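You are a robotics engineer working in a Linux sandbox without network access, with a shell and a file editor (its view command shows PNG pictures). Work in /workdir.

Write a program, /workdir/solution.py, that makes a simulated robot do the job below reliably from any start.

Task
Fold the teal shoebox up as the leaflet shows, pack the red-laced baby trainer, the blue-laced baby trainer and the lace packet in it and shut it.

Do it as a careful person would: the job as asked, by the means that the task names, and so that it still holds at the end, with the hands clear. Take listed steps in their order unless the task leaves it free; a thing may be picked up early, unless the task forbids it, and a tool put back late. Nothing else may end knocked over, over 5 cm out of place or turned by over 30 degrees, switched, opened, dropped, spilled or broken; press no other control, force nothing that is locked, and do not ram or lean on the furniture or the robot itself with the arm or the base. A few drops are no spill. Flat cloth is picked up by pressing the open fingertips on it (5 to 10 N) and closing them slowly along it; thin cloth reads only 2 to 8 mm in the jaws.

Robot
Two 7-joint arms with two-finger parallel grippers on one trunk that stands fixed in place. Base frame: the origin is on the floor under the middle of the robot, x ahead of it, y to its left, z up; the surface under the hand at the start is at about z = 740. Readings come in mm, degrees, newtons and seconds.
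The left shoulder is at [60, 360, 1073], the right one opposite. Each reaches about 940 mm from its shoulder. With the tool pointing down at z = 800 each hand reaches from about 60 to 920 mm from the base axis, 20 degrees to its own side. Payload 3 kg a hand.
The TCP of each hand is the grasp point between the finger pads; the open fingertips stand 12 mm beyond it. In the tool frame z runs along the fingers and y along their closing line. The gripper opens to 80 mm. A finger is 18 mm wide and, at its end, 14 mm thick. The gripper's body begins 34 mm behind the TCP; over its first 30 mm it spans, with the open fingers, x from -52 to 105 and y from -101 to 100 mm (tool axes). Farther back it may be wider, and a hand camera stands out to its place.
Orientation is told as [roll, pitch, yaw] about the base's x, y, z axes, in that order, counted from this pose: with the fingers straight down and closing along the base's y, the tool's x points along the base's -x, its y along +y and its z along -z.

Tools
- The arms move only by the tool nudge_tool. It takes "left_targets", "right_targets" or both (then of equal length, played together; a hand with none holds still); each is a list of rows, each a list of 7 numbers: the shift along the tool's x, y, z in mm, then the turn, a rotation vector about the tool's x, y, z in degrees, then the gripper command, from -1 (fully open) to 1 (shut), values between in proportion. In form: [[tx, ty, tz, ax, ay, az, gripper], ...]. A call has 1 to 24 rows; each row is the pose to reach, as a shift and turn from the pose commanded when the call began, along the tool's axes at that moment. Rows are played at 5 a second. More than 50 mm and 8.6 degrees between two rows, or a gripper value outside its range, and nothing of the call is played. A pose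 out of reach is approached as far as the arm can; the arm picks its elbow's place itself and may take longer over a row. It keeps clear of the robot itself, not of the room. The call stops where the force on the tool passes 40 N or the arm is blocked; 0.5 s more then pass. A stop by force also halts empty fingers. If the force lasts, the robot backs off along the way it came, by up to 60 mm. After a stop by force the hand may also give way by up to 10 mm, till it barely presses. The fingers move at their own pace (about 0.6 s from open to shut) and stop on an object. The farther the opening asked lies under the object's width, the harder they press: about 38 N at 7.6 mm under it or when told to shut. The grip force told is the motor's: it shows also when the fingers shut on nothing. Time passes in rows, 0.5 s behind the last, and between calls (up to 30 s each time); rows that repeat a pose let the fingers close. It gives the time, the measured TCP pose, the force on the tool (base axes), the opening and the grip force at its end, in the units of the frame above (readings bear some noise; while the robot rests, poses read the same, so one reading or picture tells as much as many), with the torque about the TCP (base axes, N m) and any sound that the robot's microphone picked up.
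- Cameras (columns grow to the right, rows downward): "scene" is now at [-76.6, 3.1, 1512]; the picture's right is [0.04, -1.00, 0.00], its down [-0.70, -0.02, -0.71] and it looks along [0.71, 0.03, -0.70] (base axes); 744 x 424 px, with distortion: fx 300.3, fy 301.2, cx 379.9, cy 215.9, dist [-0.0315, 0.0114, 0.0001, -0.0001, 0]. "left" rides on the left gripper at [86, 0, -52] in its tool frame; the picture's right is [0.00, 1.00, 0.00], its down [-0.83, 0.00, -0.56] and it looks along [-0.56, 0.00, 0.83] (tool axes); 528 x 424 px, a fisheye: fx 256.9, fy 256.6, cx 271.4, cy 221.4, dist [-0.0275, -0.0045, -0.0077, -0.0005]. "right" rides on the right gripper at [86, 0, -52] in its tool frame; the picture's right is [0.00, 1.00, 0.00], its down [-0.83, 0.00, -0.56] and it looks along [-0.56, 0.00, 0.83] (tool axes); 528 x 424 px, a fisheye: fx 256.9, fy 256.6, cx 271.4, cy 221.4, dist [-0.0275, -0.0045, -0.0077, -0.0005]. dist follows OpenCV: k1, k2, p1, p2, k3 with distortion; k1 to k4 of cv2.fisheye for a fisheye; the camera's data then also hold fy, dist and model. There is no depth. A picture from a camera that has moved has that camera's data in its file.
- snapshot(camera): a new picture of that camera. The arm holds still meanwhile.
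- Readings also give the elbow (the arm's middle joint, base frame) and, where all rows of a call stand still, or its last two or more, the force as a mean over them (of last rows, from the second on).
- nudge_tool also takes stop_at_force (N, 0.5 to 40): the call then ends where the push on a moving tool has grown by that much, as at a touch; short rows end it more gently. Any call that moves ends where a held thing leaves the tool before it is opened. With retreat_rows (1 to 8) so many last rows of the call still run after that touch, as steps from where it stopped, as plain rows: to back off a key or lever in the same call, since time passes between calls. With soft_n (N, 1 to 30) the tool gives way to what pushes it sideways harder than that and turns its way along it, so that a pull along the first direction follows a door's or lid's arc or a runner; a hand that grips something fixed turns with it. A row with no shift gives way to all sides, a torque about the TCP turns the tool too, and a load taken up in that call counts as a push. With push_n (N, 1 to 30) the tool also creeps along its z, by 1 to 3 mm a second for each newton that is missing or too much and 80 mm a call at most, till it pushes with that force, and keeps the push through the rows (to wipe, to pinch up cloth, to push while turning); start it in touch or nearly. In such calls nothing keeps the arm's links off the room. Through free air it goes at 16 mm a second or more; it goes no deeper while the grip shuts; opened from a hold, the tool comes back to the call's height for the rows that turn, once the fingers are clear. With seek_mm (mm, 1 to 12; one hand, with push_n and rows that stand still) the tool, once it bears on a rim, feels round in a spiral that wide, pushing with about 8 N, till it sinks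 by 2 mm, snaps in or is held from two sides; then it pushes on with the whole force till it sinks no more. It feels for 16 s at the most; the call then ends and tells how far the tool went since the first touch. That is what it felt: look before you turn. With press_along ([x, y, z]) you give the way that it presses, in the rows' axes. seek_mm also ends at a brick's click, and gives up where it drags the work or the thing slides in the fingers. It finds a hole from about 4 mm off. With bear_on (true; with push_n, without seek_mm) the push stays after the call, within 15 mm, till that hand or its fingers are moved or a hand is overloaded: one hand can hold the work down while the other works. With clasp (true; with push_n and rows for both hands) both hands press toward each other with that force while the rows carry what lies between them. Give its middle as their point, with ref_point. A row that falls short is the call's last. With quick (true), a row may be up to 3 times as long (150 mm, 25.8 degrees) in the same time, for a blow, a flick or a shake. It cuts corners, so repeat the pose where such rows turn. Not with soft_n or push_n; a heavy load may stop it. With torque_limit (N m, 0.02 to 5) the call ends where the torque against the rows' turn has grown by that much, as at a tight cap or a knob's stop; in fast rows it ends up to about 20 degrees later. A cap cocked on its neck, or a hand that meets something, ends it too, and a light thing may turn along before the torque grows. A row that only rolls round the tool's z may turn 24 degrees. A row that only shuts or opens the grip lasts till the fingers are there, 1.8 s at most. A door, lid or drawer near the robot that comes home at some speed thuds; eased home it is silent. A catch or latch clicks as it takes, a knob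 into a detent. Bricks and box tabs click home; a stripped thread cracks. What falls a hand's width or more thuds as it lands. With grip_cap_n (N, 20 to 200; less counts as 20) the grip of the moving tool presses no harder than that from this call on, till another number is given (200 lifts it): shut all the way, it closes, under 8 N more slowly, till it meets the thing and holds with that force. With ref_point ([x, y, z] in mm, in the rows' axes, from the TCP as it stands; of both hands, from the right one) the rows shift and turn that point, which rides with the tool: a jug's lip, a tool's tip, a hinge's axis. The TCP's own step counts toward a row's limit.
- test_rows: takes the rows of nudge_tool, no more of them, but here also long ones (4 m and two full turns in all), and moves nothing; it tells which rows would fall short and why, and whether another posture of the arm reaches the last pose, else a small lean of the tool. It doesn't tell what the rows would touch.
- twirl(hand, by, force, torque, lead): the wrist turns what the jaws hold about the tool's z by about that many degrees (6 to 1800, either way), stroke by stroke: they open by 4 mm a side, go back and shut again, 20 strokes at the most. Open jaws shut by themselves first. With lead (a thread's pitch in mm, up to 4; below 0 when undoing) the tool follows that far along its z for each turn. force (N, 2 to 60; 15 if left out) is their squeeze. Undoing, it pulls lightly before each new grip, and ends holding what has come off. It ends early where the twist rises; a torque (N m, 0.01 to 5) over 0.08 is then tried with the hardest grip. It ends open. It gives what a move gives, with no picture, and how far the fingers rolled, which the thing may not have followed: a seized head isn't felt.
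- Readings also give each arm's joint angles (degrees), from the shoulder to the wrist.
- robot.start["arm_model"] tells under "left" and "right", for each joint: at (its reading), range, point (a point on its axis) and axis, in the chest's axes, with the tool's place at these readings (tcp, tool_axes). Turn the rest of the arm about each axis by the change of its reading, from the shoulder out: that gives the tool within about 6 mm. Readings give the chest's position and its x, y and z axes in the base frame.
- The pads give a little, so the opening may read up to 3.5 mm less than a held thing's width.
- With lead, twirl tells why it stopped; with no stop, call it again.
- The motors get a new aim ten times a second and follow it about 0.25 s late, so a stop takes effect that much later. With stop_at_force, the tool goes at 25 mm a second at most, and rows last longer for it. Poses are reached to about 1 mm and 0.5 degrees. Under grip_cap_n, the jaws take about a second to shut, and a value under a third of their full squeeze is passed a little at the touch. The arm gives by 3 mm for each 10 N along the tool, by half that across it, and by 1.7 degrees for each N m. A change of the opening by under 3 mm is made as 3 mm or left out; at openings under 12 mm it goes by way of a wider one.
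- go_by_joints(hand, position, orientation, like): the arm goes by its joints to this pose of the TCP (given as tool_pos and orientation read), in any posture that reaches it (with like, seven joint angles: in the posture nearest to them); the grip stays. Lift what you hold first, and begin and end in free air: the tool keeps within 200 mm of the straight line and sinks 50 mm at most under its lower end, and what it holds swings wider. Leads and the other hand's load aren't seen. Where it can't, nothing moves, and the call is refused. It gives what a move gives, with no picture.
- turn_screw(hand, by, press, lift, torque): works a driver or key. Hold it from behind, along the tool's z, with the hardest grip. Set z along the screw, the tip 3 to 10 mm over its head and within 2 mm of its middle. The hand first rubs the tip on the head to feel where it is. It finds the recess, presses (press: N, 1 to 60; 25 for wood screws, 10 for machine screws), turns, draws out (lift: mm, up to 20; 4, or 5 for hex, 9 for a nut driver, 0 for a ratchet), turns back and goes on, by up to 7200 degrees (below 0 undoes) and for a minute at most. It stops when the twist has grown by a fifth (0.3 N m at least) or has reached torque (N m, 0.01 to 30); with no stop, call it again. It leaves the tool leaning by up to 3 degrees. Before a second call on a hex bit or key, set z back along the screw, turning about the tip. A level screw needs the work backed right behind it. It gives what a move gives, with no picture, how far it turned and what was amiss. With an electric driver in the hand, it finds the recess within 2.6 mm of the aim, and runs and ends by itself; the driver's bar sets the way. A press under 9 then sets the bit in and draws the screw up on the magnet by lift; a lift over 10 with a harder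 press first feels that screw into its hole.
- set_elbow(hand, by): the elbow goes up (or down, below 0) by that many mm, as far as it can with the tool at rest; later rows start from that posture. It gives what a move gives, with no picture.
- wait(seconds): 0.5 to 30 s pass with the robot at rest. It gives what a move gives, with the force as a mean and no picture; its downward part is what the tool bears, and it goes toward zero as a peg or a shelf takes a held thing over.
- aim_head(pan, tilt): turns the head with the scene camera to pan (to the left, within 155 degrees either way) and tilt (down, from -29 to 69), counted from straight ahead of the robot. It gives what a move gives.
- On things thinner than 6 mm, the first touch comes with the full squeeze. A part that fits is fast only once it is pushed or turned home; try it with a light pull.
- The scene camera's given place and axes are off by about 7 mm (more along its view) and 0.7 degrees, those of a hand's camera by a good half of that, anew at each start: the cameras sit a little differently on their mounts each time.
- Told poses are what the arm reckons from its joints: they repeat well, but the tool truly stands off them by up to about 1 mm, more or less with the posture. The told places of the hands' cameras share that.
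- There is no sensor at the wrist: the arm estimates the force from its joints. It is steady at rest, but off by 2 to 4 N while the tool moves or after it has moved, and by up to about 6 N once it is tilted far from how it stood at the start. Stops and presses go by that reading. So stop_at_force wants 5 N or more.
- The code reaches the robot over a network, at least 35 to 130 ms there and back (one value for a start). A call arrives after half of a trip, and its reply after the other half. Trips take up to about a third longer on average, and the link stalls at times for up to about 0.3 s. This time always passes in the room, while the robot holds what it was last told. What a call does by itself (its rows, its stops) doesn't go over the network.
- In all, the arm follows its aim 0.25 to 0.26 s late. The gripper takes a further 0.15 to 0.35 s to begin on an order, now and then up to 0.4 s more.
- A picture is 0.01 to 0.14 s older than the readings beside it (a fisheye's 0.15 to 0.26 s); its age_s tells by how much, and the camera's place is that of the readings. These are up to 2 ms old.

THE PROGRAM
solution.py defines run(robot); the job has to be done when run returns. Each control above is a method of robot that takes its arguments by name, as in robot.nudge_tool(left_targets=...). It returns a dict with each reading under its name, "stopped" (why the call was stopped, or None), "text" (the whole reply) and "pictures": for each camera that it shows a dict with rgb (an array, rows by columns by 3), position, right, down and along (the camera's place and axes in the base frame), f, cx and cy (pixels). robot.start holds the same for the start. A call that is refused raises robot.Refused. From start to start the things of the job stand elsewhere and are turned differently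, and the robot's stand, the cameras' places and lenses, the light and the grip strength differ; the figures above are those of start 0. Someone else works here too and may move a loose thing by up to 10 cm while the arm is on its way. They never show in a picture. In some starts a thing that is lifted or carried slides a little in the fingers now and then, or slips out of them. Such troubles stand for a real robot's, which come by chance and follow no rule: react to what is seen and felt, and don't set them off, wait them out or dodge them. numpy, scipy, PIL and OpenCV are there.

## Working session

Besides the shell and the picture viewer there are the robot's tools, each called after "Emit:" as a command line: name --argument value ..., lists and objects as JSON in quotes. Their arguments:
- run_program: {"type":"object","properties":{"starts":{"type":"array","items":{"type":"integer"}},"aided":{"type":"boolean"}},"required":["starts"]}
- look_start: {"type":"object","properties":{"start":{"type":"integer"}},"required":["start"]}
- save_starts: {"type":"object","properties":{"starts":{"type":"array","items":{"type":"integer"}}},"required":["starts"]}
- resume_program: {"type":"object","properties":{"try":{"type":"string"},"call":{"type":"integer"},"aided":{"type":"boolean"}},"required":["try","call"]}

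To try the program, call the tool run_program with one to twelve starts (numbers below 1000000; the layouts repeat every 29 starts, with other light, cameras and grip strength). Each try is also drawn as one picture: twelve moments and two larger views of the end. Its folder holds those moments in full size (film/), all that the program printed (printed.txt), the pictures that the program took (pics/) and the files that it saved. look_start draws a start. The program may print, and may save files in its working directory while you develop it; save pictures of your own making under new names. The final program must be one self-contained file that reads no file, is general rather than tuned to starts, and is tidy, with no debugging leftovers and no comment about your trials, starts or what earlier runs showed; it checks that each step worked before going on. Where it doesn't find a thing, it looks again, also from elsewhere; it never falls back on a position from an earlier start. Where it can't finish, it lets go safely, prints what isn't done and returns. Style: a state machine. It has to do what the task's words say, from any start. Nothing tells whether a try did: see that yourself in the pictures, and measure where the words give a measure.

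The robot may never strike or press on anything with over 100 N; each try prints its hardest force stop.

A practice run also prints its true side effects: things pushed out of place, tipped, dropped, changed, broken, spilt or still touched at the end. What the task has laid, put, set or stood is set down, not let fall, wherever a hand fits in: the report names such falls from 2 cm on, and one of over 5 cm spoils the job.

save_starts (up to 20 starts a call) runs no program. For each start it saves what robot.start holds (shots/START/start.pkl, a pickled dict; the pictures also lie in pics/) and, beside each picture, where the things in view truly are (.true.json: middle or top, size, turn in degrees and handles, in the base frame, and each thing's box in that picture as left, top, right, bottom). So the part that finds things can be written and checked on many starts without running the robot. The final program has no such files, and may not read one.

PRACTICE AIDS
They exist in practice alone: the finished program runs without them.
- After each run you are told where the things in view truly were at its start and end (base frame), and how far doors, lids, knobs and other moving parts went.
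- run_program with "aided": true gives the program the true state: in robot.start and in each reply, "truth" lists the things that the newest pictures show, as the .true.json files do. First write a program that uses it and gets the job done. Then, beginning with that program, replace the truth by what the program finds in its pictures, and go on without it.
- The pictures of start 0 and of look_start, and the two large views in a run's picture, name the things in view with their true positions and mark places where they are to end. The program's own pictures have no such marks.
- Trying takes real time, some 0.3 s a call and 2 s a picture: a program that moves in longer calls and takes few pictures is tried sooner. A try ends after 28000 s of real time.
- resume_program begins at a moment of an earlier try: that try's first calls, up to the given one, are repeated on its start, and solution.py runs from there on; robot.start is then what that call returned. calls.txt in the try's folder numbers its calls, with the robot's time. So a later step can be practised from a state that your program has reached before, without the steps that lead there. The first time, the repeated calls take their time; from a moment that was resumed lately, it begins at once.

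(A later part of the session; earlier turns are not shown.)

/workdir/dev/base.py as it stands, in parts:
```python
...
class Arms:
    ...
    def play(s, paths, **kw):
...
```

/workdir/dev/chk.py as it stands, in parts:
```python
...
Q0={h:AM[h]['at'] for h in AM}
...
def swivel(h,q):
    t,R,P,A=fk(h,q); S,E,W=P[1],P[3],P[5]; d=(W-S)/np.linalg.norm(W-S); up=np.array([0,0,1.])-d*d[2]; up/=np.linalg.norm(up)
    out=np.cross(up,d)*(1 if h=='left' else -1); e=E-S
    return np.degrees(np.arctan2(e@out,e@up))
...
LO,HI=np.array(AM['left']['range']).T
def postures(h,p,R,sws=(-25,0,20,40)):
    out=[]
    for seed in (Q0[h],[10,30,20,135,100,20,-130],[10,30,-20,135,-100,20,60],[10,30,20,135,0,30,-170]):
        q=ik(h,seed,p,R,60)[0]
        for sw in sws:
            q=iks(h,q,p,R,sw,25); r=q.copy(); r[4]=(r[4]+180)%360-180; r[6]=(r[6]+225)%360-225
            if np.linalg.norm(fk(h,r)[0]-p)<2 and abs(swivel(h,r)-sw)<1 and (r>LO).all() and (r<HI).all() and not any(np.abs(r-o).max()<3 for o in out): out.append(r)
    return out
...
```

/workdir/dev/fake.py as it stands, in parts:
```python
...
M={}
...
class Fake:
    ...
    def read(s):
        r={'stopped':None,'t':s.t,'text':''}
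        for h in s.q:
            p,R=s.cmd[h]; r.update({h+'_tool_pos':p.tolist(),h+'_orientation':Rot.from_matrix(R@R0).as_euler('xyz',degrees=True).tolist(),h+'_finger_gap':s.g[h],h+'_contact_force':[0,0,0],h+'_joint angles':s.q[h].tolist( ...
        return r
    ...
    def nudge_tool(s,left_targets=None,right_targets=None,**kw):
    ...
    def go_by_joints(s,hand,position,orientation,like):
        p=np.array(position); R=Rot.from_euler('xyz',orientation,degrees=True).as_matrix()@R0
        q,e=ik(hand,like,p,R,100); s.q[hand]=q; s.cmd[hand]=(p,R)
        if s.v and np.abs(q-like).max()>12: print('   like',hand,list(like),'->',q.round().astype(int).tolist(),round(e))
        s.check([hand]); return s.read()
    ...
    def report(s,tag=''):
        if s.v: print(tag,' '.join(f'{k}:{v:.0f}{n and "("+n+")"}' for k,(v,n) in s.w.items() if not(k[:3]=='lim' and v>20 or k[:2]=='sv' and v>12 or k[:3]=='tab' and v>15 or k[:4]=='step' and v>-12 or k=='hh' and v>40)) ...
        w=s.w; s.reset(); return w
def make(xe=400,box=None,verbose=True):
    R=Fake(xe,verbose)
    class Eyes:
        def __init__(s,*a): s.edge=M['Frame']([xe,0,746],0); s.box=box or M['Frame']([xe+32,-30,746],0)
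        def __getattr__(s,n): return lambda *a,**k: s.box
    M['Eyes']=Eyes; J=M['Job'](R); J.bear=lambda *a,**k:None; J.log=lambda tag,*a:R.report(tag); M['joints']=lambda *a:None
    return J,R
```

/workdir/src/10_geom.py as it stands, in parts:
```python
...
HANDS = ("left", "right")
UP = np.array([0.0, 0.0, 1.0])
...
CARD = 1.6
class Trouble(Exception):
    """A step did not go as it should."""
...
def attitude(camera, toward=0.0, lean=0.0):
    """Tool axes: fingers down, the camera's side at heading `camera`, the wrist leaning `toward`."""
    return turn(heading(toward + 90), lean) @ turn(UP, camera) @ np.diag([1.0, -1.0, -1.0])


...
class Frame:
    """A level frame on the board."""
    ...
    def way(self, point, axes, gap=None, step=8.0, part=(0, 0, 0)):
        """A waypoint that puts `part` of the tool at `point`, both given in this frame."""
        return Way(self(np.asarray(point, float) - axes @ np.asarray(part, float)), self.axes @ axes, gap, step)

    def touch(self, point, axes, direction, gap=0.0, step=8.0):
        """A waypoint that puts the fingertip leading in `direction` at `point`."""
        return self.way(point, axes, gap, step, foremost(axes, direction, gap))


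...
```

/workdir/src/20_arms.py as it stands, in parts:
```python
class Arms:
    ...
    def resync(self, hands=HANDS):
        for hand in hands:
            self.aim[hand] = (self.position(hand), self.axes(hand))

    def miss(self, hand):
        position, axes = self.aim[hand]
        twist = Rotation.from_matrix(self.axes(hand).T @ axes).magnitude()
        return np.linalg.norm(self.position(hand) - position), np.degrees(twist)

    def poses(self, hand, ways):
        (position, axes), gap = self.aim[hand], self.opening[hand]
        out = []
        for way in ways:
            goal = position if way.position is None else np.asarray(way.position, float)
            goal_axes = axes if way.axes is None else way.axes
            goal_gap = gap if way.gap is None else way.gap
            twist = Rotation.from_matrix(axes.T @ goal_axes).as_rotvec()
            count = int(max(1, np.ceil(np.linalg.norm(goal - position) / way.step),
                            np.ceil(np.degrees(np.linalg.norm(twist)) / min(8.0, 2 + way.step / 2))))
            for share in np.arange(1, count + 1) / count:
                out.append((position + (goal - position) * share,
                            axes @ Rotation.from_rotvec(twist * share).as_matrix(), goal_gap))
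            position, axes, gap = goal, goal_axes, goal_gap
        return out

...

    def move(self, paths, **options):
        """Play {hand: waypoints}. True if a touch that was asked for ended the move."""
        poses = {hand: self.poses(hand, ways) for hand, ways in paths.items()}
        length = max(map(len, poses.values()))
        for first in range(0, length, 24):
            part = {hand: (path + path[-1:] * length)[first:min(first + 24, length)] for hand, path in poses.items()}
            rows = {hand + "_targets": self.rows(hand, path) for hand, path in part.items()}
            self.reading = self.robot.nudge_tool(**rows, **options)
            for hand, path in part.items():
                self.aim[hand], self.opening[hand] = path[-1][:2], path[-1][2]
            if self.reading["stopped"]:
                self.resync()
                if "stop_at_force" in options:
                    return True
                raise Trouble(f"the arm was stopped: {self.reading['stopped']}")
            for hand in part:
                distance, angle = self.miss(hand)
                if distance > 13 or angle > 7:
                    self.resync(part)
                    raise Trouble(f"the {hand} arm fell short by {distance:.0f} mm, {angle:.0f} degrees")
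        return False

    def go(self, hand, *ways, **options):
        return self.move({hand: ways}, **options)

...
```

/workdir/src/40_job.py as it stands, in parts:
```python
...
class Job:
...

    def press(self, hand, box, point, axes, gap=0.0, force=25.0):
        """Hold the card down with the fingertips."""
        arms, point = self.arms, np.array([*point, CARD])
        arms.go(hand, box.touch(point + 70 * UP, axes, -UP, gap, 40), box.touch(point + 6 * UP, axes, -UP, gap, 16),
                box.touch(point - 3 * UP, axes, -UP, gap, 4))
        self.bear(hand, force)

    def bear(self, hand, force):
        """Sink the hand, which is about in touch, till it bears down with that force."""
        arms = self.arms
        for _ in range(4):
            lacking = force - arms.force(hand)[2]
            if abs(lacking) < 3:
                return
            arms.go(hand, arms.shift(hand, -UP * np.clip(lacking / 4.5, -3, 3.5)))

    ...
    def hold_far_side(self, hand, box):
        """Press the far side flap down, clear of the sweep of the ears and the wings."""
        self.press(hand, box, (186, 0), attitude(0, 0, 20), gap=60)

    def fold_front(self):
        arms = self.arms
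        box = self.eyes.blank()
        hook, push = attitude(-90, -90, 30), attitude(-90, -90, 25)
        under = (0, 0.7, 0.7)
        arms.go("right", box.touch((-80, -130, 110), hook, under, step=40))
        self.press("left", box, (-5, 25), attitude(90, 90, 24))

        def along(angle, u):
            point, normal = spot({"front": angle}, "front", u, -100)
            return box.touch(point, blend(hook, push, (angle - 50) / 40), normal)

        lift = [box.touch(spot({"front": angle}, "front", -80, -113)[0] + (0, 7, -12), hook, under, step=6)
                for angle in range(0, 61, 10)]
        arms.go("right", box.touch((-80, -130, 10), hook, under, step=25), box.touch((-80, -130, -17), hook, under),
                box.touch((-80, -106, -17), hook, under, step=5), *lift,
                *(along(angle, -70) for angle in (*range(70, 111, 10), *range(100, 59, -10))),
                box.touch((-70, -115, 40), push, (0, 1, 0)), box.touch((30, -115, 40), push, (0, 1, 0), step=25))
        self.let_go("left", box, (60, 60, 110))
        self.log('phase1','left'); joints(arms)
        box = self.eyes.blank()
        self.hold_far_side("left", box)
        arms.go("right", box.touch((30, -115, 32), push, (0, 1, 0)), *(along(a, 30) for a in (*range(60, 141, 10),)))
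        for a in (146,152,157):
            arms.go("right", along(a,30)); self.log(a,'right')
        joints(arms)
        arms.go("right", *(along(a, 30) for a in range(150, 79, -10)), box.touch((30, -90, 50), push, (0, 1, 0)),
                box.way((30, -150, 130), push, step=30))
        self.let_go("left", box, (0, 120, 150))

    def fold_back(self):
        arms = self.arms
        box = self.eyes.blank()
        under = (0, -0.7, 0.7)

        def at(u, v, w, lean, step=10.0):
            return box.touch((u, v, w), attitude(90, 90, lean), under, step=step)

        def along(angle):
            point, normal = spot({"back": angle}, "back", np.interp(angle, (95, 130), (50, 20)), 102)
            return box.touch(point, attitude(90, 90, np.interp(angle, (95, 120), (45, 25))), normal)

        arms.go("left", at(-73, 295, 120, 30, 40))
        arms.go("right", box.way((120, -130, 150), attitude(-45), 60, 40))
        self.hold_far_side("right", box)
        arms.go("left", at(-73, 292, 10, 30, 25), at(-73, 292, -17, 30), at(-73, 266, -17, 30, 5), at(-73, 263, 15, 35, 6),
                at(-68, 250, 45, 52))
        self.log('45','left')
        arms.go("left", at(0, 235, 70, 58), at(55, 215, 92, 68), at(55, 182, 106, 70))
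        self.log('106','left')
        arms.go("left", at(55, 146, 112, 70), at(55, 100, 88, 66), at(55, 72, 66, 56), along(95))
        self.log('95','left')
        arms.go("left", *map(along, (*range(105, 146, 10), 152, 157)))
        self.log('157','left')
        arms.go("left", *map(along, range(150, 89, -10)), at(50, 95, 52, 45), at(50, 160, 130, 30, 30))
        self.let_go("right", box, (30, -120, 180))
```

```bash
cd /workdir && cat dev/dbg2.py dev/eyes_truth.py dev/e1.py dev/chk.py dev/fake.py dev/kin.py
```

```text
import sys, pickle, json
sys.path.insert(0,'/workdir/dev')
SHORTN = {'teal shoebox ':'', 'left':'L','right':'R','front':'F','back':'B',' wall':'w',' ear':'e','outer':'out','inner':'in',' ':''}
def short(n):
    for a,b in SHORTN.items(): n=n.replace(a,b)
    return n
def truth(robot,cams=('scene',)):
    T={}
    for c in cams: T.update({t['name']: t for t in robot.snapshot(camera=c).get('truth',[])})
    return T
def tell(robot, tag='', cams=('scene',)):
    T=truth(robot,cams); b=T.get('teal shoebox')
    print('>>',tag, (b['centre'],b['yaw'],b['tilt']) if b else None, ' '.join(f"{short(n)}={t['now']:.0f}" for n,t in sorted(T.items()) if 'now' in t and abs(t['now'])>1.6))
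    return T
def show(A,tag=''):
    print(tag,'t',A.reading['t'],*[f"| {h[0]} e{np.round(A.position(h)-A.aim[h][0],1).tolist()} F{A.force(h).round().astype(int).tolist()} g{A.gap(h):.1f}" for h in HANDS])
def joints(A):
    print('q',*[np.round(A.reading[h+'_joint angles']).astype(int).tolist() for h in HANDS])
def tframe(robot,cams=('right','left','scene')):
    for c in cams:
        b=truth(robot,(c,)).get('teal shoebox')
        if b: return Frame([*b['centre'][:2],746],b['yaw'])


class Eyes:
    EDGES={}
    def __init__(s,robot,arms):
        s.robot=robot; s.arms=arms; s.edge=Frame([EDGE_X,0,746],0)
    def blank(s): return tframe(s.robot)
def _log(s,tag,*cams):
    show(s.arms,tag); tell(s.robot,'',cams or ('scene',))
Job.log=_log
_move=Arms.move
def _move2(s,paths,**o):
    want={h:s.poses(h,w) for h,w in paths.items()}
    try: return _move(s,paths,**o)
    except Trouble as e:
        print('TROUBLE',e); joints(s); show(s)
        for h,P in want.items():
            i=int(np.argmin([np.linalg.norm(p[0]-s.position(h)) for p in P]))
            print(h,'near row',i,'of',len(P),s.position(h), s.robot.test_rows(**{h+'_targets':s.rows(h,P[i+1:i+3] or P[-1:])})['text'][:260])
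        raise
Arms.move=_move2


EDGE_X=396
def run(robot):
    exec(open('/workdir/dev/chk.py').read(),G:={})
    A=Arms(robot); h='right'; box=Frame([427,-29,846],0)
    A.go('left',Way([450,450,1100]))
    def Q(): return np.array(A.reading[h+'_joint angles'])
    def lg(): q=Q(); return f"{G['swivel'](h,q):.0f}{q[4:].round().astype(int).tolist()}"
    def gbj(w,sw,seed):
        q=G['iks'](h,G['ik'](h,seed,w.position,w.axes,60)[0],w.position,w.axes,sw)
        o=Rotation.from_matrix(w.axes@np.diag([-1.,1,-1])).as_euler('xyz',degrees=True)
        t=A.reading['t']
        try: A.reading=robot.go_by_joints(hand=h,position=w.position.tolist(),orientation=o.tolist(),like=q.tolist())
        except robot.Refused as e: print('refused',e); return
        A.resync(); print('gbj want',sw,q.round().astype(int).tolist(),'got',lg(),'dt %.1f'%(A.reading['t']-t), np.round(A.position(h)-w.position,1))
    for R,sws,seed in ((attitude(-90,-90,28),(None,-20,0,45),[26,27,8,145,112,23,-158]),(attitude(180),(40,-25),G['Q0'][h]),(attitude(-90,-90,28),(45,),[0,30,40,140,-30,-15,-30])):
      for sw in sws:
        w=box.way((-80,-120,20),R,0)
        if sw is None: A.go(h,w)
        else: gbj(w,sw,seed)
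        out=[lg()]
        try:
          for p in ((-80,-120,20),(-80,-60,50),(30,-60,50),(30,-10,20),(30,-120,20),(-80,-120,20),(30,-10,20),(-80,-120,20)):
            t=A.reading['t']; A.go(h,box.way(p,R,step=15)); out.append(lg())
        except Trouble: pass
        print('  ',' '.join(out))
import sys; sys.path.insert(0,'/workdir/dev')
from boxm import *
from kin import *
Q0={h:AM[h]['at'] for h in AM}
def arms(F,L,Rr,q):
    o,Rf=F
    for h,(p,R,g) in (('left',L),('right',Rr)):
        q[h],e=ik(h,q[h],o+Rf@p,Rf@R,80)
        if e>1: print('IK',h,round(e,1))
    d=pair_dists(q['left'],q['right'],L[2],Rr[2])
    return {k:v-(20 if set(k)<= {'body','l7','l6','l5','l4'} else 0) for k,v in d.items()}
def tip(p,R,n,g=0): return (np.array(p,float)-R@support(R,n,g),R,g)
def nof(o,*names): return {k:v for k,v in o.items() if not(k[0]=='finger' and k[1] in names)}
DN=[0,0,-1]
def swivel(h,q):
    t,R,P,A=fk(h,q); S,E,W=P[1],P[3],P[5]; d=(W-S)/np.linalg.norm(W-S); up=np.array([0,0,1.])-d*d[2]; up/=np.linalg.norm(up)
    out=np.cross(up,d)*(1 if h=='left' else -1); e=E-S
    return np.degrees(np.arctan2(e@out,e@up))
def iks(h,q,p,R,sw,it=200):
    q=np.array(q,float)
    for _ in range(it):
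        t,Rt,P,Ax=fk(h,q); s=swivel(h,q)
        e=np.r_[(p-t)/300, Rot.from_matrix(R@Rt.T).as_rotvec(),np.radians(sw-s)]
        if np.linalg.norm(e)<1e-4: break
        g=[(swivel(h,q+np.eye(7)[i]*.1)-s)/.1 if i<4 else 0 for i in range(7)]
        J=np.vstack([np.cross(Ax,t-P).T/300,Ax.T,g]); e*=min(1,0.2/np.linalg.norm(e))
        q=q+np.degrees(J.T@np.linalg.solve(J@J.T+1e-4*np.eye(7),e))
    return q
from kin import capsules, sd_cap
LO,HI=np.array(AM['left']['range']).T
def postures(h,p,R,sws=(-25,0,20,40)):
    out=[]
    for seed in (Q0[h],[10,30,20,135,100,20,-130],[10,30,-20,135,-100,20,60],[10,30,20,135,0,30,-170]):
        q=ik(h,seed,p,R,60)[0]
        for sw in sws:
            q=iks(h,q,p,R,sw,25); r=q.copy(); r[4]=(r[4]+180)%360-180; r[6]=(r[6]+225)%360-225
            if np.linalg.norm(fk(h,r)[0]-p)<2 and abs(swivel(h,r)-sw)<1 and (r>LO).all() and (r<HI).all() and not any(np.abs(r-o).max()<3 for o in out): out.append(r)
    return out
def linkd(ql,qr):
    def C(h,q):
        t,R=fk(h,q)[:2]; return capsules(h,q)+[('l7',t-R[:,2]*160,t-R[:,2]*110,46),('b',t-R[:,2]*68-R[:,1]*75,t-R[:,2]*68+R[:,1]*75,30)]
    return min(sd_cap(np.linspace(a,b,12),c,d,s).min()-r for _,a,b,r in C('left',ql) for _,c,d,s in C('right',qr))
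def robust(F,L,Rr):
    o,Rf=F; A=postures('left',o+Rf@L[0],Rf@L[1]); B=postures('right',o+Rf@Rr[0],Rf@Rr[1])
    D=np.array([linkd(a,b) for a in A for b in B]); return (len(A),len(B),np.percentile(D,[0,25,50,100]).round().tolist() if len(D) else None)
import glob,sys,pickle
exec(open('/workdir/dev/chk.py').read())
M={}
exec(''.join(open(f).read() for f in sorted(glob.glob('/workdir/src/*.py')) if 'eyes' not in f),M)
R0=np.diag([-1.,1,-1])
from boxm import _hp
def lowest(p,R,g,xe):
    g=round(g/10)*10
    if g not in _hp: _hp[g]=[(b[0],box_pts(np.array(b[1],float),b[2],b[3],6)) for b in hand_boxes(g)]
    out=[]
    for n,P in _hp[g]:
        if n=='tip': continue
        X=P@R.T+p; out.append((np.minimum(np.maximum(X[:,2]-746,xe-X[:,0]),np.maximum(X[:,2]-740,xe-10-X[:,0])).min(),n))
    return min(out)
class Fake:
    class Refused(Exception): pass
    def __init__(s,xe=400,verbose=True):
        s.q={h:np.array(Q0[h],float) for h in Q0}; s.cmd={h:fk(h,s.q[h])[:2] for h in Q0}; s.g={h:80. for h in Q0}; s.xe=xe; s.t=0; s.v=verbose; s.reset(); s.start=s.read(); s.box=None; s.ang=None
    def reset(s): s.w={}
    def worst(s,k,v,n=''):
        if k not in s.w or v<s.w[k][0]: s.w[k]=(v,n)
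    def read(s):
        r={'stopped':None,'t':s.t,'text':''}
        for h in s.q:
            p,R=s.cmd[h]; r.update({h+'_tool_pos':p.tolist(),h+'_orientation':Rot.from_matrix(R@R0).as_euler('xyz',degrees=True).tolist(),h+'_finger_gap':s.g[h],h+'_contact_force':[0,0,0],h+'_joint angles':s.q[h].tolist()})
        return r
    def check(s,hands):
        for h in hands:
            q=s.q[h]; m=np.minimum(q-LO,HI-q); s.worst('lim'+h[0],m.min(),f'q{m.argmin()+1}')
            t,R,P,A=fk(h,q); J=np.vstack([np.cross(A,t-P).T/300,A.T]); s.worst('sv'+h[0],100*np.linalg.svd(J)[1][-1])
            s.worst('tab'+h[0],*lowest(*s.cmd[h],s.g[h],s.xe))
        s.worst('link',linkd(s.q['left'],s.q['right']))
        if np.linalg.norm(s.cmd['left'][0]-s.cmd['right'][0])<260:
            o=hh(*[(*s.cmd[h],round(s.g[h]/10)*10) for h in ('left','right')]); k=min(o,key=o.get); s.worst('hh',o[k],'-'.join(k))
    def nudge_tool(s,left_targets=None,right_targets=None,**kw):
        T={h:r for h,r in (('left',left_targets),('right',right_targets)) if r}; base=dict(s.cmd)
        for i in range(len(next(iter(T.values())))):
            for h,rows in T.items():
                r=rows[i]; p0,Rb=base[h]; p=p0+Rb@np.array(r[:3]); R=Rb@Rot.from_rotvec(np.radians(r[3:6])).as_matrix()
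                q,e=ik(h,s.q[h],p,R); s.worst('step'+h[0],-np.abs(q-s.q[h]).max()); s.q[h]=q; s.cmd[h]=(p,R); s.g[h]=(1-r[6])*40
                if e>1: s.worst('IK'+h[0],-e)
            s.t+=.2; s.check(T)
        return s.read()
    def go_by_joints(s,hand,position,orientation,like):
        p=np.array(position); R=Rot.from_euler('xyz',orientation,degrees=True).as_matrix()@R0
        q,e=ik(hand,like,p,R,100); s.q[hand]=q; s.cmd[hand]=(p,R)
        if s.v and np.abs(q-like).max()>12: print('   like',hand,list(like),'->',q.round().astype(int).tolist(),round(e))
        s.check([hand]); return s.read()
    def wait(s,seconds): return s.read()
    def report(s,tag=''):
        if s.v: print(tag,' '.join(f'{k}:{v:.0f}{n and "("+n+")"}' for k,(v,n) in s.w.items() if not(k[:3]=='lim' and v>20 or k[:2]=='sv' and v>12 or k[:3]=='tab' and v>15 or k[:4]=='step' and v>-12 or k=='hh' and v>40)),*[f"{h[0]}{swivel(h,s.q[h]):.0f}{s.q[h].round().astype(int).tolist()}".replace(' ','') for h in s.q])
        w=s.w; s.reset(); return w
def make(xe=400,box=None,verbose=True):
    R=Fake(xe,verbose)
    class Eyes:
        def __init__(s,*a): s.edge=M['Frame']([xe,0,746],0); s.box=box or M['Frame']([xe+32,-30,746],0)
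        def __getattr__(s,n): return lambda *a,**k: s.box
    M['Eyes']=Eyes; J=M['Job'](R); J.bear=lambda *a,**k:None; J.log=lambda tag,*a:R.report(tag); M['joints']=lambda *a:None
    return J,R
import numpy as np, pickle
from scipy.spatial.transform import Rotation as Rot
AM = pickle.load(open('/workdir/shots/0/start.pkl','rb'))['arm_model']
CH = np.array([0,0,1073.])
def fk(h, q):
    m=AM[h]; R=np.eye(3); t=np.zeros(3); pts=[]; axs=[]
    for i in range(7):
        p=np.array(m['point'][i]); a=np.array(m['axis'][i]); a=a/np.linalg.norm(a)
        pts.append(R@p+t+CH); axs.append(R@a)
        Q=Rot.from_rotvec(a*np.radians(q[i]-m['at'][i])).as_matrix()
        t=R@(p-Q@p)+t; R=R@Q
    return R@np.array(m['tcp'])+t+CH, R@np.array(m['tool_axes']).T, np.array(pts), np.array(axs)
def ik(h, q, p, R, it=30):
    q=np.array(q,float); lo,hi=np.array(AM[h]['range']).T
    for _ in range(it):
        t,Rt,P,Ax=fk(h,q)
        e=np.r_[(p-t)/300, Rot.from_matrix(R@Rt.T).as_rotvec()]
        if np.linalg.norm(e)<1e-4: break
        J=np.vstack([np.cross(Ax,t-P).T/300,Ax.T])
        e*=min(1,0.3/np.linalg.norm(e))
        q=np.clip(q+np.degrees(J.T@np.linalg.solve(J@J.T+1e-4*np.eye(6),e)),lo,hi)
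    return q, np.linalg.norm(p-fk(h,q)[0])
def hand_boxes(gap):
    g=gap/2; B=[]
    for s in (1,-1):
        B+= [('tip',(0,s*(g+6.2),3.5),(9,6.2,8.7),1),('fmid',(0,s*(g+14),-11),(10,6,6),1),('fbase',(0,s*(g+18),-25),(11,7.5,9),1)]
    B+=[('body',(0,0,-68),(20,100,34),10),('body',(0,0,-76),(31,40,24),10),('block',(-41,0,-61),(11,16,19),1),('cam',(92,0,-62),(16,15,16),6),('cam',(55,0,-80),(28,5,12),4),
        ('l7',(0,0,-130),(44,44,30),28),('l7',(0,-60,-133),(24,32,21),12),('l6',(0,0,-205),(46,46,52),42)]
    return B
def sd_box(P,c,hs,r):
    d=np.abs(P-np.array(c))-(np.array(hs)-r)
    return np.linalg.norm(np.maximum(d,0),axis=-1)+np.minimum(d.max(-1),0)-r
def box_pts(c,hs,r,step=5):
    g=[np.linspace(-x,x,max(2,int(2*x/step)+1)) for x in hs]
    P=np.stack(np.meshgrid(*g),-1).reshape(-1,3); P=P[(np.abs(np.abs(P)-hs)<1e-6).any(1)]
    core=np.clip(P,-(np.array(hs)-r),np.array(hs)-r); d=P-core
    return core+d/np.linalg.norm(d,axis=1)[:,None]*r+c
def capsules(h,q):
    t,R,P,A=fk(h,q); W=P[5]; a5=A[4]*np.sign(A[4]@(W-P[3])); a6=A[5]
    T=t-R[:,2]*207
    return [('l6',W,T,46),('l6',W-a6*10,W+a6*10,48),('l5',W-a5*384,W-a5*200,56),('l5',W-a5*200+a6*SIDE[h]*.4,W+a6*SIDE[h],42),('l4',P[3]-A[3]*40,P[3]+A[3]*40,58)]
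SIDE={'left':-80,'right':80}
def sd_cap(P,a,b,r):
    d=b-a; s=np.clip((P-a)@d/(d@d),0,1); return np.linalg.norm(P-a-s[:,None]*d,axis=1)-r
_c={}
def pair_dists(ql,qr,gl=0,gr=0,poses=None):
    S={}
    for h,q,g in (('left',ql,gl),('right',qr,gr)):
        t,R=fk(h,q)[:2] if poses is None else poses[h]
        if g not in _c: _c[g]=[(b,box_pts(np.array(b[1],float),b[2],b[3],8)) for b in hand_boxes(g)]
        S[h]=[(b[0],pts@R.T+t,0,(lambda X,b=b,R=R,t=t: sd_box((X-t)@R,*b[1:]))) for b,pts in _c[g]]
        S[h]+=[(n,np.linspace(a,b,20),r,(lambda X,a=a,b=b,r=r: sd_cap(X,a,b,r))) for n,a,b,r in capsules(h,q)]
    out={}
    for n1,p1,r1,f1 in S['left']:
        for n2,p2,r2,f2 in S['right']:
            d=(f1(p2).min()-r2) if (r2 or len(p2)<len(p1)) and not r1 else f2(p1).min()-r1
            k=(n1,n2); out[k]=min(out.get(k,1e9),d)
    return out
```

```bash
cd /workdir && cat dev/boxm.py dev/cam.py dev/util.py; ls runs
```

```text
import numpy as np, cv2
from scipy.spatial.transform import Rotation as Rot
from kin import hand_boxes, sd_box, box_pts
def mir(P): return [(-u,v) for u,v in P][::-1]
EAR=[(83,57.5),(136,57.5),(136,95),(112,109),(83,111)]
PANELS={'base':(None,None,None,[(-85.5,-56),(85.5,-56),(85.5,56),(-85.5,56)]),
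 'front':('base',(0,-56),(-1,0),[(-83,-113),(-10,-113),(-7,-106),(0,-103),(7,-106),(10,-113),(83,-113),(83,-56),(-83,-56)]),
 'back':('base',(0,56),(1,0),[(-83,56),(83,56),(83,113),(-83,113)]),
 'lid':('back',(0,113),(1,0),[(-78.5,113),(78.5,113),(78.5,218),(73.5,222.5),(-73.5,222.5),(-78.5,218)]),
 'tuck':('lid',(0,222.5),(1,0),[(-73.5,222.5),(73.5,222.5),(73,255),(67,269),(54,275),(-54,275),(-67,269),(-73,255)])}
for n,s in (('R',1),('L',-1)):
    f=(lambda P:P) if s>0 else mir
    PANELS[n+'fe']=('front',(83*s,0),(0,-s),f([(u,-v) for u,v in EAR][::-1]))
    PANELS[n+'be']=('back',(83*s,0),(0,-s),f(EAR))
    PANELS[n+'out']=('base',(85.5*s,0),(0,-s),f([(85.5,-56),(142.5,-56),(142.5,56),(85.5,56)]))
    PANELS[n+'top']=(n+'out',(142.5*s,0),(0,-s),f([(142.5,-54),(147.7,-54),(147.7,54),(142.5,54)]))
    PANELS[n+'in']=(n+'top',(147.7*s,0),(0,-s),f([(147.7,-54),(204,-51),(204,51),(147.7,54)]))
    PANELS[n+'wing']=('lid',(78.5*s,0),(0,-s),f([(78.5,114),(88,116),(100,124),(112,137),(127,162),(127,200),(78.5,218)]))
def xf(ang):
    T={'base':(np.eye(3),np.zeros(3))}
    for n,(par,o,a,_) in PANELS.items():
        if par is None: continue
        Q=Rot.from_rotvec(np.array([*a,0.])*np.radians(ang.get(n,0))).as_matrix(); o=np.array([*o,0.8])
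        R,t=T[par]; T[n]=(R@Q,R@(o-Q@o)+t)
    return T
def pt(ang,n,u,v,w=0.8):
    R,t=xf(ang)[n]; return R@np.array([u,v,w])+t
SAMP={}
for n,(_,_,_,P) in PANELS.items():
    P=np.array(P,np.float32); lo,hi=P.min(0),P.max(0)
    G=[(u,v) for u in np.arange(lo[0],hi[0],4) for v in np.arange(lo[1],hi[1],4) if cv2.pointPolygonTest(P,(float(u),float(v)),False)>0]
    for a,b in zip(P,np.roll(P,-1,0)): G+=list(np.linspace(a,b,int(np.linalg.norm(b-a)/2)+2))
    SAMP[n]=np.c_[np.array(G),np.full(len(G),0.8)]
_hp={}
def clear(ang,p,R,gap=0,edge=None):
    """distances hand part -> panel, box frame"""
    T=xf(ang); out={}; B=hand_boxes(gap)
    for n,S in SAMP.items():
        X=(S@T[n][0].T+T[n][1]-p)@R
        for b in B:
            k=('finger' if b[0] in('tip','fmid','fbase') else b[0],n); out[k]=min(out.get(k,1e9),sd_box(X,*b[1:]).min()-0.8)
    if gap not in _hp: _hp[gap]=[(b[0],box_pts(np.array(b[1],float),b[2],b[3],6)) for b in B]
    for n,P in _hp[gap]:
        X=P@R.T+p; d=X[:,2] if edge is None else np.maximum(X[:,2],edge[1]-X[:,:2]@np.array(edge[0]))
        k=('finger' if n in('tip','fmid','fbase') else n,'table'); out[k]=min(out.get(k,1e9),d.min())
    return out
def hh(a,b):
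    out={}
    for x,y in ((a,b),(b,a)):
        B=hand_boxes(x[2])
        if y[2] not in _hp: _hp[y[2]]=[(q[0],box_pts(np.array(q[1],float),q[2],q[3],6)) for q in hand_boxes(y[2])]
        for n,P in _hp[y[2]]:
            X=(P@y[1].T+y[0]-x[0])@x[1]
            for q in B:
                d=sd_box(X,*q[1:]).min()-(20 if n in('body','l7','l6') and q[0] in('body','l7','l6') else 0)
                k=(q[0],n) if x is a else (n,q[0]); out[k]=min(out.get(k,1e9),d)
    return out
def top(o,n=4,lim=12): return ' '.join(f'{a}-{b}:{v:.0f}' for (a,b),v in sorted(o.items(),key=lambda x:x[1])[:n] if v<lim)
def rot(axis,deg):
    a=np.array(axis,float); return Rot.from_rotvec(a/np.linalg.norm(a)*np.radians(deg)).as_matrix()
def tl(cam_dir,lean_dir=0,lean=0):
    return rot([-np.sin(np.radians(lean_dir)),np.cos(np.radians(lean_dir)),0],lean)@rot([0,0,1],cam_dir)@np.diag([1.,-1,-1])
def support(R,n,gap=0):
    """tool-frame fingertip point farthest along n"""
    C=np.array([(x,y*(gap/2+12.4),z) for x in(-9,9) for y in(-1,1) for z in(12.2,)]); s=(C@R.T)@np.array(n,float)
    return C[s>s.max()-0.3].mean(0)
def draw(ang,hands,view=(-60,30),size=520,scale=1.1,centre=(0,20,70)):
    az,el=np.radians(view); d=np.array([np.cos(az)*np.cos(el),np.sin(az)*np.cos(el),np.sin(el)])
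    r=np.cross([0,0,1],d); r/=np.linalg.norm(r); up=np.cross(d,r); T=xf(ang); pts=[]; col=[]
    for n,S in SAMP.items():
        X=S@T[n][0].T+T[n][1]; sh=.55+.45*abs(T[n][0][:,2]@np.array([.3,.5,.8])); pts.append(X); col.append(np.tile(np.array([170,170,60])*sh,(len(X),1)))
    for (p,R,gap),c in zip(hands,([90,90,230],[230,140,90])):
        for b in hand_boxes(gap):
            X=box_pts(np.array(b[1],float),b[2],b[3],2.5); nn=(X-b[1])/np.array(b[2]); nn=nn**5; nn/=np.linalg.norm(nn,axis=1)[:,None]
            pts.append(X@R.T+p); col.append(np.array(c)*(.55+.45*np.abs(nn@R.T@np.array([.3,.5,.8])))[:,None])
    X=np.vstack(pts)-centre; C=np.vstack(col); im=np.full((size,size,3),255,np.uint8)
    for i in np.argsort(X@d): cv2.circle(im,(int(size/2+scale*X[i]@r),int(size/2-scale*X[i]@up)),3,C[i].tolist(),-1)
    return im
def project(pic, P):
    d = np.asarray(P, float) - np.asarray(pic['position'], float)
    x, y, z = d @ np.asarray(pic['right']), d @ np.asarray(pic['down']), d @ np.asarray(pic['along'])
    k = pic['dist']
    if pic['model'] == 'fisheye':
        r = np.hypot(x, y) + 1e-9
        t = np.arctan2(r, z); t2 = t * t
        s = t * (1 + t2 * (k[0] + t2 * (k[1] + t2 * (k[2] + t2 * k[3])))) / r
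        u, v = x * s, y * s
        bad = t > 1.25
    else:
        zz = np.maximum(z, 1e-6)
        a, b = x / zz, y / zz; r2 = a * a + b * b
        s = 1 + r2 * (k[0] + r2 * (k[1] + r2 * k[4]))
        u = a * s + 2 * k[2] * a * b + k[3] * (r2 + 2 * a * a)
        v = b * s + k[2] * (r2 + 2 * b * b) + 2 * k[3] * a * b
        bad = (z <= 0) | (r2 > 3)
    out = np.stack([pic['f'] * u + pic['cx'], pic['fy'] * v + pic['cy']], -1)
    out[bad] = -1e4
    return out
import numpy as np, cv2, json, pickle, glob, os
exec(open('/workdir/dev/cam.py').read())
def load(path):
    p = json.load(open(path.replace('.png', '.json')))
    p['rgb'] = cv2.imread(path)[:, :, ::-1].copy()
    for k in ('position','right','down','along','dist'): p[k]=np.array(p[k],float)
    return p
def ortho(pic, o, a, b, w, h, s):
    j, i = np.meshgrid(np.arange(w), np.arange(h))
    P = np.asarray(o,float) + ((j - w/2)/s)[..., None] * np.asarray(a,float) + ((i - h/2)/s)[..., None] * np.asarray(b,float)
    m = project(pic, P).astype(np.float32)
    return cv2.remap(pic['rgb'], m[..., 0], m[..., 1], cv2.INTER_CUBIC)
def save(name, rgb): cv2.imwrite('/workdir/pics/' + name, np.ascontiguousarray(rgb[:, :, ::-1]))
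003_start0
004_start0
005_start0
006_start0
007_start0
008_start0
009_start17
010_start0
011_start0
012_start0
013_start0
014_start0
015_start0
016_start14
016_start3
016_start4
016_start9
017_start3
018_start3
019_start8
020_start8
021_start8
022_start8
023_start8
024_start8
025_start8
```

View /workdir/start0/pics/000_scene.png

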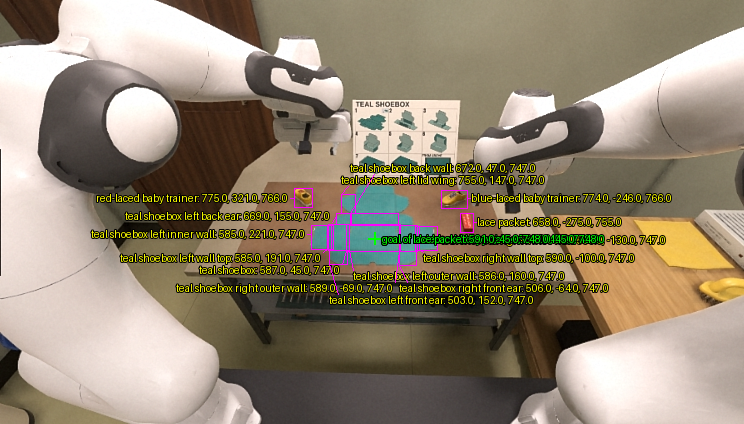

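```bash
cd /workdir && ls -la pics | head -60; cat runs/021_start8/calls.txt | cut -c1-150 | sed -n 30,70p
```

```text
total 6024
drwxr-xr-x 2 agent agent    4096 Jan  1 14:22 .
drwxr-xr-x 9 agent agent    4096 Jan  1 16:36 ..
-rw-r--r-- 1 agent agent 4518292 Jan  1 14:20 all_scene.png
-rw-r--r-- 1 agent agent  532528 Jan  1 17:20 z.png
-rw-r--r-- 1 agent agent 1098054 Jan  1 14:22 z2.png
30 58.8 s nudge_tool
31 58.8 s snapshot
32 61.2 s nudge_tool
33 65.0 s nudge_tool
34 65.1 s snapshot
35 67.3 s nudge_tool
36 71.1 s nudge_tool
37 71.2 s snapshot
38 73.4 s nudge_tool
39 77.2 s nudge_tool
40 77.2 s snapshot
41 77.3 s snapshot
42 77.4 s snapshot
43 80.4 s nudge_tool
44 84.1 s nudge_tool
45 84.9 s nudge_tool
46 90.3 s nudge_tool
47 91.3 s nudge_tool
48 91.3 s snapshot
49 98.3 s nudge_tool
```

```bash
cd /workdir && ls runs/003_start0 runs/003_start0/pics | head -40; python3 -c "
import cv2
im=cv2.imread('pics/z2.png'); print(im.shape)"
```

```text
runs/003_start0:
calls.txt
film
film.png
pics
printed.txt
solution.py

runs/003_start0/pics:
000_left.json
000_left.png
000_right.json
000_right.png
000_scene.json
000_scene.png
002_left.json
002_left.png
004_left.json
004_left.png
007_left.json
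007_left.png
009_left.json
009_left.png
011_left.json
011_left.png
014_left.json
014_left.png
016_left.json
016_left.png
018_left.json
018_left.png
020_left.json
020_left.png
023_scene.json
023_scene.png
(1250, 1350, 3)
```

View /workdir/pics/z2.png

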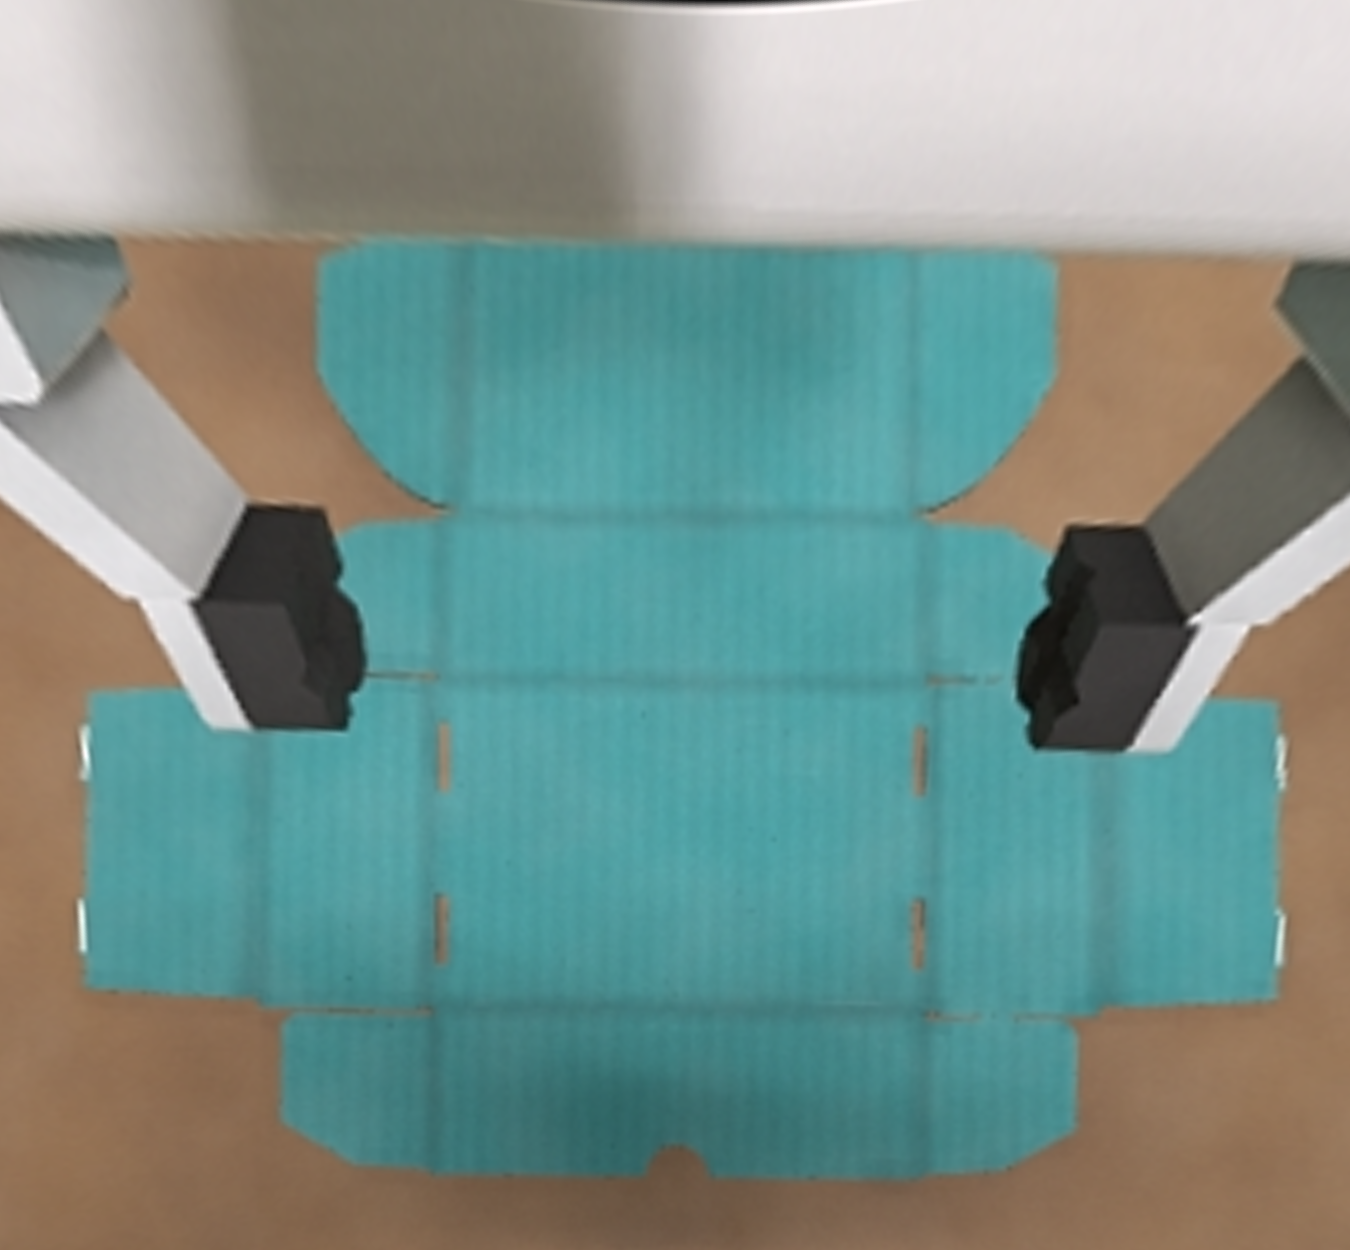

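```bash
cd /workdir && python3 - <<'E'
import re
s=open('src/20_arms.py').read()
old=s[s.index('    def move(self'):s.index('    def go(self')]
new='''    def play(self, part, options):
        """Play {hand: poses} in one call. The number of rows that are still to be played."""
        rows = {hand + "_targets": self.rows(hand, path) for hand, path in part.items()}
        self.reading = self.robot.nudge_tool(**rows, **options)
        for hand, path in part.items():
            self.aim[hand], self.opening[hand] = path[-1][:2], path[-1][2]
        if self.reading["stopped"]:
            self.resync()
            return 0
        if all(self.miss(hand) < 1 for hand in part):
            return 0
        self.resync(part)
        away = sum(np.array([self.miss(hand, pose) for pose in path]) for hand, path in part.items())
        return len(away) - int(np.argmin(away))

    def move(self, paths, **options):
        """Play {hand: waypoints}. True if a touch that was asked for ended the move."""
        poses = {hand: self.poses(hand, ways) for hand, ways in paths.items()}
        length = max(map(len, poses.values()))
        first = shortfalls = 0
        while first < length:
            last = min(first + 24, length)
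            left = self.play({hand: (path + path[-1:] * length)[first:last] for hand, path in poses.items()}, options)
            if self.reading["stopped"]:
                if "stop_at_force" in options:
                    return True
                raise Trouble(f"the arm was stopped: {self.reading['stopped']}")
            shortfalls += left > 0
            if shortfalls > 2:
                raise Trouble("an arm does not reach its pose")
            first = last - left
        return False

    def swing(self, hand, way, posture):
        """Go through free air by the joints, so that the arm ends near `posture`."""
        angles = Rotation.from_matrix(way.axes @ np.diag([-1.0, 1.0, -1.0])).as_euler("xyz", degrees=True)
        try:
            self.reading = self.robot.go_by_joints(hand=hand, position=way.position.tolist(),
                                                   orientation=angles.tolist(), like=list(posture))
        except self.robot.Refused as refusal:
            raise Trouble(f"the {hand} arm finds no way: {refusal}")
        self.resync(HANDS if self.reading["stopped"] else (hand,))
        if self.reading["stopped"]:
            raise Trouble(f"the arm was stopped: {self.reading['stopped']}")
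        self.go(hand, way)

'''
s=s.replace(old,new)
old=s[s.index('    def miss(self'):s.index('    def poses(self')]
new='''    def miss(self, hand, pose=None):
        """How far the hand is off a pose, in shares of what counts as not reached."""
        position, axes = (pose or self.aim[hand])[:2]
        twist = Rotation.from_matrix(self.axes(hand).T @ axes).magnitude()
        return max(np.linalg.norm(self.position(hand) - position) / 13, np.degrees(twist) / 7)

'''
s=s.replace(old,new)
open('src/20_arms.py','w').write(s)
E
cat > /tmp/t1.py <<'E'
exec(open('/workdir/dev/fake.py').read())
globals().update({k:M[k] for k in ('attitude','Frame','Way','UP')})
def P(h,w,sws=(-20,0,20,35,50)):
    for q in postures(h,w.position,w.axes,sws): print('  ',h,round(swivel(h,q)),q.round().astype(int).tolist(), 'margin',np.minimum(q-LO,HI-q).min().round())
box=Frame([450,-30,746],0)
print('hook'); P('right',box.way((-80,-130,110),attitude(-90,-90,30)))
print('floor'); P('left',box.way((25,20,110),attitude(70,70,24)))
print('flap'); P('left',box.way((186,0,110),attitude(0,0,20)))
print('flap'); P('right',box.way((186,0,110),attitude(0,0,20)))
print('hookb'); P('left',box.way((-73,295,110),attitude(90,90,30)))
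print('hookb'); P('left',box.way((55,146,112),attitude(90,90,70)))
print(Q0)
E
python3 /tmp/t1.py
```

```text
hook
   right -20 [-52, -20, 84, 160, 90, 44, -136] margin 14.0
   right 0 [31, -2, 0, 161, 80, 26, -134] margin 13.0
   right 20 [110, -20, -82, 164, 55, 8, -118] margin 10.0
   right 35 [108, -35, -105, 166, -43, 5, -47] margin 8.0
   right 50 [103, -50, -107, 161, -73, 19, -26] margin 13.0
   right 0 [5, 18, 0, 147, -110, -32, 28] margin 1.0
   right 20 [-37, 27, 48, 140, -150, -20, 68] margin 13.0
   right 50 [-54, 50, 85, 145, 120, -26, -194] margin 7.0
floor
   left -20 [82, 29, -45, 125, 67, 47, -122] margin 49.0
   left 0 [39, 20, 0, 128, 46, 32, -111] margin 46.0
   left 20 [-8, 28, 46, 131, 9, 23, -85] margin 43.0
   left 35 [-25, 42, 59, 130, -26, 25, -61] margin 44.0
   left 50 [-34, 55, 68, 127, -50, 34, -45] margin 44.0
flap
   left -20 [47, 55, -25, 68, 30, 81, -161] margin 44.0
   left 0 [31, 52, 0, 69, 11, 77, -153] margin 47.0
   left 20 [15, 55, 25, 69, -9, 77, -143] margin 44.0
   left 35 [6, 60, 41, 68, -24, 79, -136] margin 39.0
   left 50 [-1, 68, 56, 67, -38, 83, -131] margin 31.0
flap
   right -20 [47, 49, -27, 79, 29, 77, -167] margin 42.0
   right 0 [27, 45, 0, 80, 9, 72, -157] margin 52.0
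   right 20 [7, 49, 27, 80, -11, 72, -146] margin 50.0
   right 35 [-4, 56, 44, 80, -26, 76, -138] margin 43.0
   right 50 [-11, 64, 58, 78, -40, 81, -132] margin 35.0
hookb
   left -20 [-62, -21, 75, 163, 79, 50, -146] margin 11.0
   left 0 [11, -6, 0, 165, 65, 33, -139] margin 9.0
   left 20 [77, -21, -73, 169, 34, 18, -118] margin 5.0
   left 35 [80, -34, -92, 170, -18, 16, -82] margin 4.0
   left 50 [79, -49, -101, 166, -55, 25, -57] margin 8.0
   left 20 [-53, 28, 46, 140, -158, -27, 61] margin 6.0
hookb
   left -20 [52, 30, -42, 136, 102, 85, -155] margin 38.0
   left 0 [11, 23, 0, 135, 92, 68, -157] margin 39.0
   left 20 [-30, 30, 42, 136, 81, 50, -156] margin 38.0
   left 35 [-47, 42, 58, 136, 71, 38, -153] margin 38.0
   left 50 [-56, 55, 67, 138, 56, 26, -144] margin 36.0
{'left': [10.49, 11.04, 4.71, 108.37, -1.03, 60.65, 15.62], 'right': [6.24, -9.63, 4.9, 142.72, 1.14, 46.83, 10.31]}
```

```bash
cd /workdir && python3 - <<'E'
s=open('src/40_job.py').read()
old=s[s.index('    def press(self'):s.index('    def bear(self')]
new='''    def press(self, hand, box, point, axes, posture, gap=0.0, force=25.0):
        """Hold the card down with the fingertips."""
        arms, point = self.arms, np.array([*point, CARD])
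        arms.swing(hand, box.touch(point + 110 * UP, axes, -UP, gap, 40), posture)
        arms.go(hand, box.touch(point + 6 * UP, axes, -UP, gap, 22), box.touch(point - 3 * UP, axes, -UP, gap, 4))
        self.bear(hand, force)

'''
s=s.replace(old,new)
s=s.replace('''self.press(hand, box, (186, 0), attitude(0, 0, 20), gap=60)''','''posture = (6, 60, 41, 68, -24, 79, -136) if hand == "left" else (7, 49, 27, 80, -11, 72, -146)
        self.press(hand, box, (186, 0), attitude(0, 0, 20), posture, gap=60)''')
s=s.replace('''        arms.go("right", box.touch((-80, -130, 110), hook, under, step=40))
        self.press("left", box, (-5, 25), attitude(90, 90, 24))
''','''        arms.swing("right", box.touch((-80, -130, 70), hook, under), (25, 0, 0, 158, 82, 24, -136))
        self.press("left", box, (25, 20), attitude(70, 70, 24), (-20, 45, 55, 128, -30, 22, -60))
''')
s=s.replace('''        arms.go("left", at(-73, 295, 120, 30, 40))
        arms.go("right", box.way((120, -130, 150), attitude(-45), 60, 40))
''','''        arms.swing("left", at(-73, 295, 70, 30, 40), (11, -3, 0, 163, 67, 30, -139))
''')
open('src/40_job.py','w').write(s)
E
cat > /tmp/t2.py <<'E'
exec(open('/workdir/dev/fake.py').read())
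for xe in (388,447):
    J,R=make(xe); J.fold_front(); R.report('endB'); J.fold_back(); R.report('endC'); print()
E
python3 /tmp/t2.py
```

```text
phase1 limr:11(q4) tabr:12(body) link:74 tabl:14(cam) l37[-37,41,64,131,-25,30,-67] r0[27,18,1,145,76,22,-136]
146 tabl:15(fmid) link:46 hh:28(body-body) l35[6,65,39,76,-27,68,-135] r3[33,25,6,136,78,17,-127]
152 link:45 hh:27(block-body) l35[6,65,39,76,-27,68,-135] r3[34,25,6,135,79,17,-127]
157 link:45 hh:25(block-body) l35[6,65,39,76,-27,68,-135] r3[34,26,7,134,79,17,-127]
endB link:46 hh:27(body-body) l29[-14,42,47,96,-20,73,-142] r-0[27,2,-4,152,56,28,-118]
   like left [11, -3, 0, 163, 67, 30, -139] -> [11, -2, -1, 167, 75, 31, -151] 0
45 liml:7(q4) tabl:6(fbase) link:240 tabr:15(fmid) l-0[4,14,-1,160,88,52,-172] r21[8,54,25,87,-13,61,-145]
106 liml:15(q4) tabl:-2(cam) link:147 l1[3,21,1,141,87,69,-161] r21[8,54,25,87,-13,61,-145]
95 tabl:4(cam) link:36 hh:16(body-body) l4[22,26,10,132,96,33,-149] r21[8,54,25,87,-13,61,-145]
157 link:37 hh:20(body-body) l5[37,29,10,130,76,13,-118] r21[8,54,25,87,-13,61,-145]
endC tabl:9(cam) link:37 hh:17(body-body) l0[20,5,5,146,62,31,-121] r15[-5,33,28,93,-8,76,-155]

phase1 limr:19(q4) tabr:12(body) link:74 tabl:14(cam) l39[-32,46,60,120,-25,36,-70] r-1[26,23,-3,136,67,26,-129]
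   like left [6, 60, 41, 68, -24, 79, -136] -> [10, 64, 40, 55, -24, 86, -139] 0
146 tabl:15(fmid) link:46 hh:28(body-body) l36[12,75,37,51,-26,79,-141] r1[33,29,1,128,68,21,-120]
152 link:45 hh:27(block-body) l36[12,75,37,51,-26,79,-141] r1[33,30,2,127,68,21,-120]
157 link:45 hh:25(block-body) l36[12,75,37,51,-26,79,-141] r1[33,30,2,127,68,21,-120]
endB link:46 hh:27(body-body) l32[-8,50,43,78,-22,81,-144] r-1[27,9,-8,142,52,32,-116]
45 liml:16(q4) tabl:6(fbase) link:234 tabr:15(fmid) l0[2,18,0,151,84,52,-166] r22[11,64,24,67,-14,70,-148]
106 tabl:-2(cam) link:147 l2[0,27,4,131,84,69,-156] r22[11,64,24,67,-14,70,-148]
95 tabl:4(cam) link:36 hh:16(body-body) l5[20,31,9,124,87,35,-142] r22[11,64,24,67,-14,70,-148]
157 link:37 hh:20(body-body) l3[37,33,5,123,65,18,-111] r22[11,64,24,67,-14,70,-148]
endC tabl:9(cam) link:37 hh:17(body-body) l0[20,12,1,136,57,34,-118] r18[-1,44,26,74,-11,84,-156]
```

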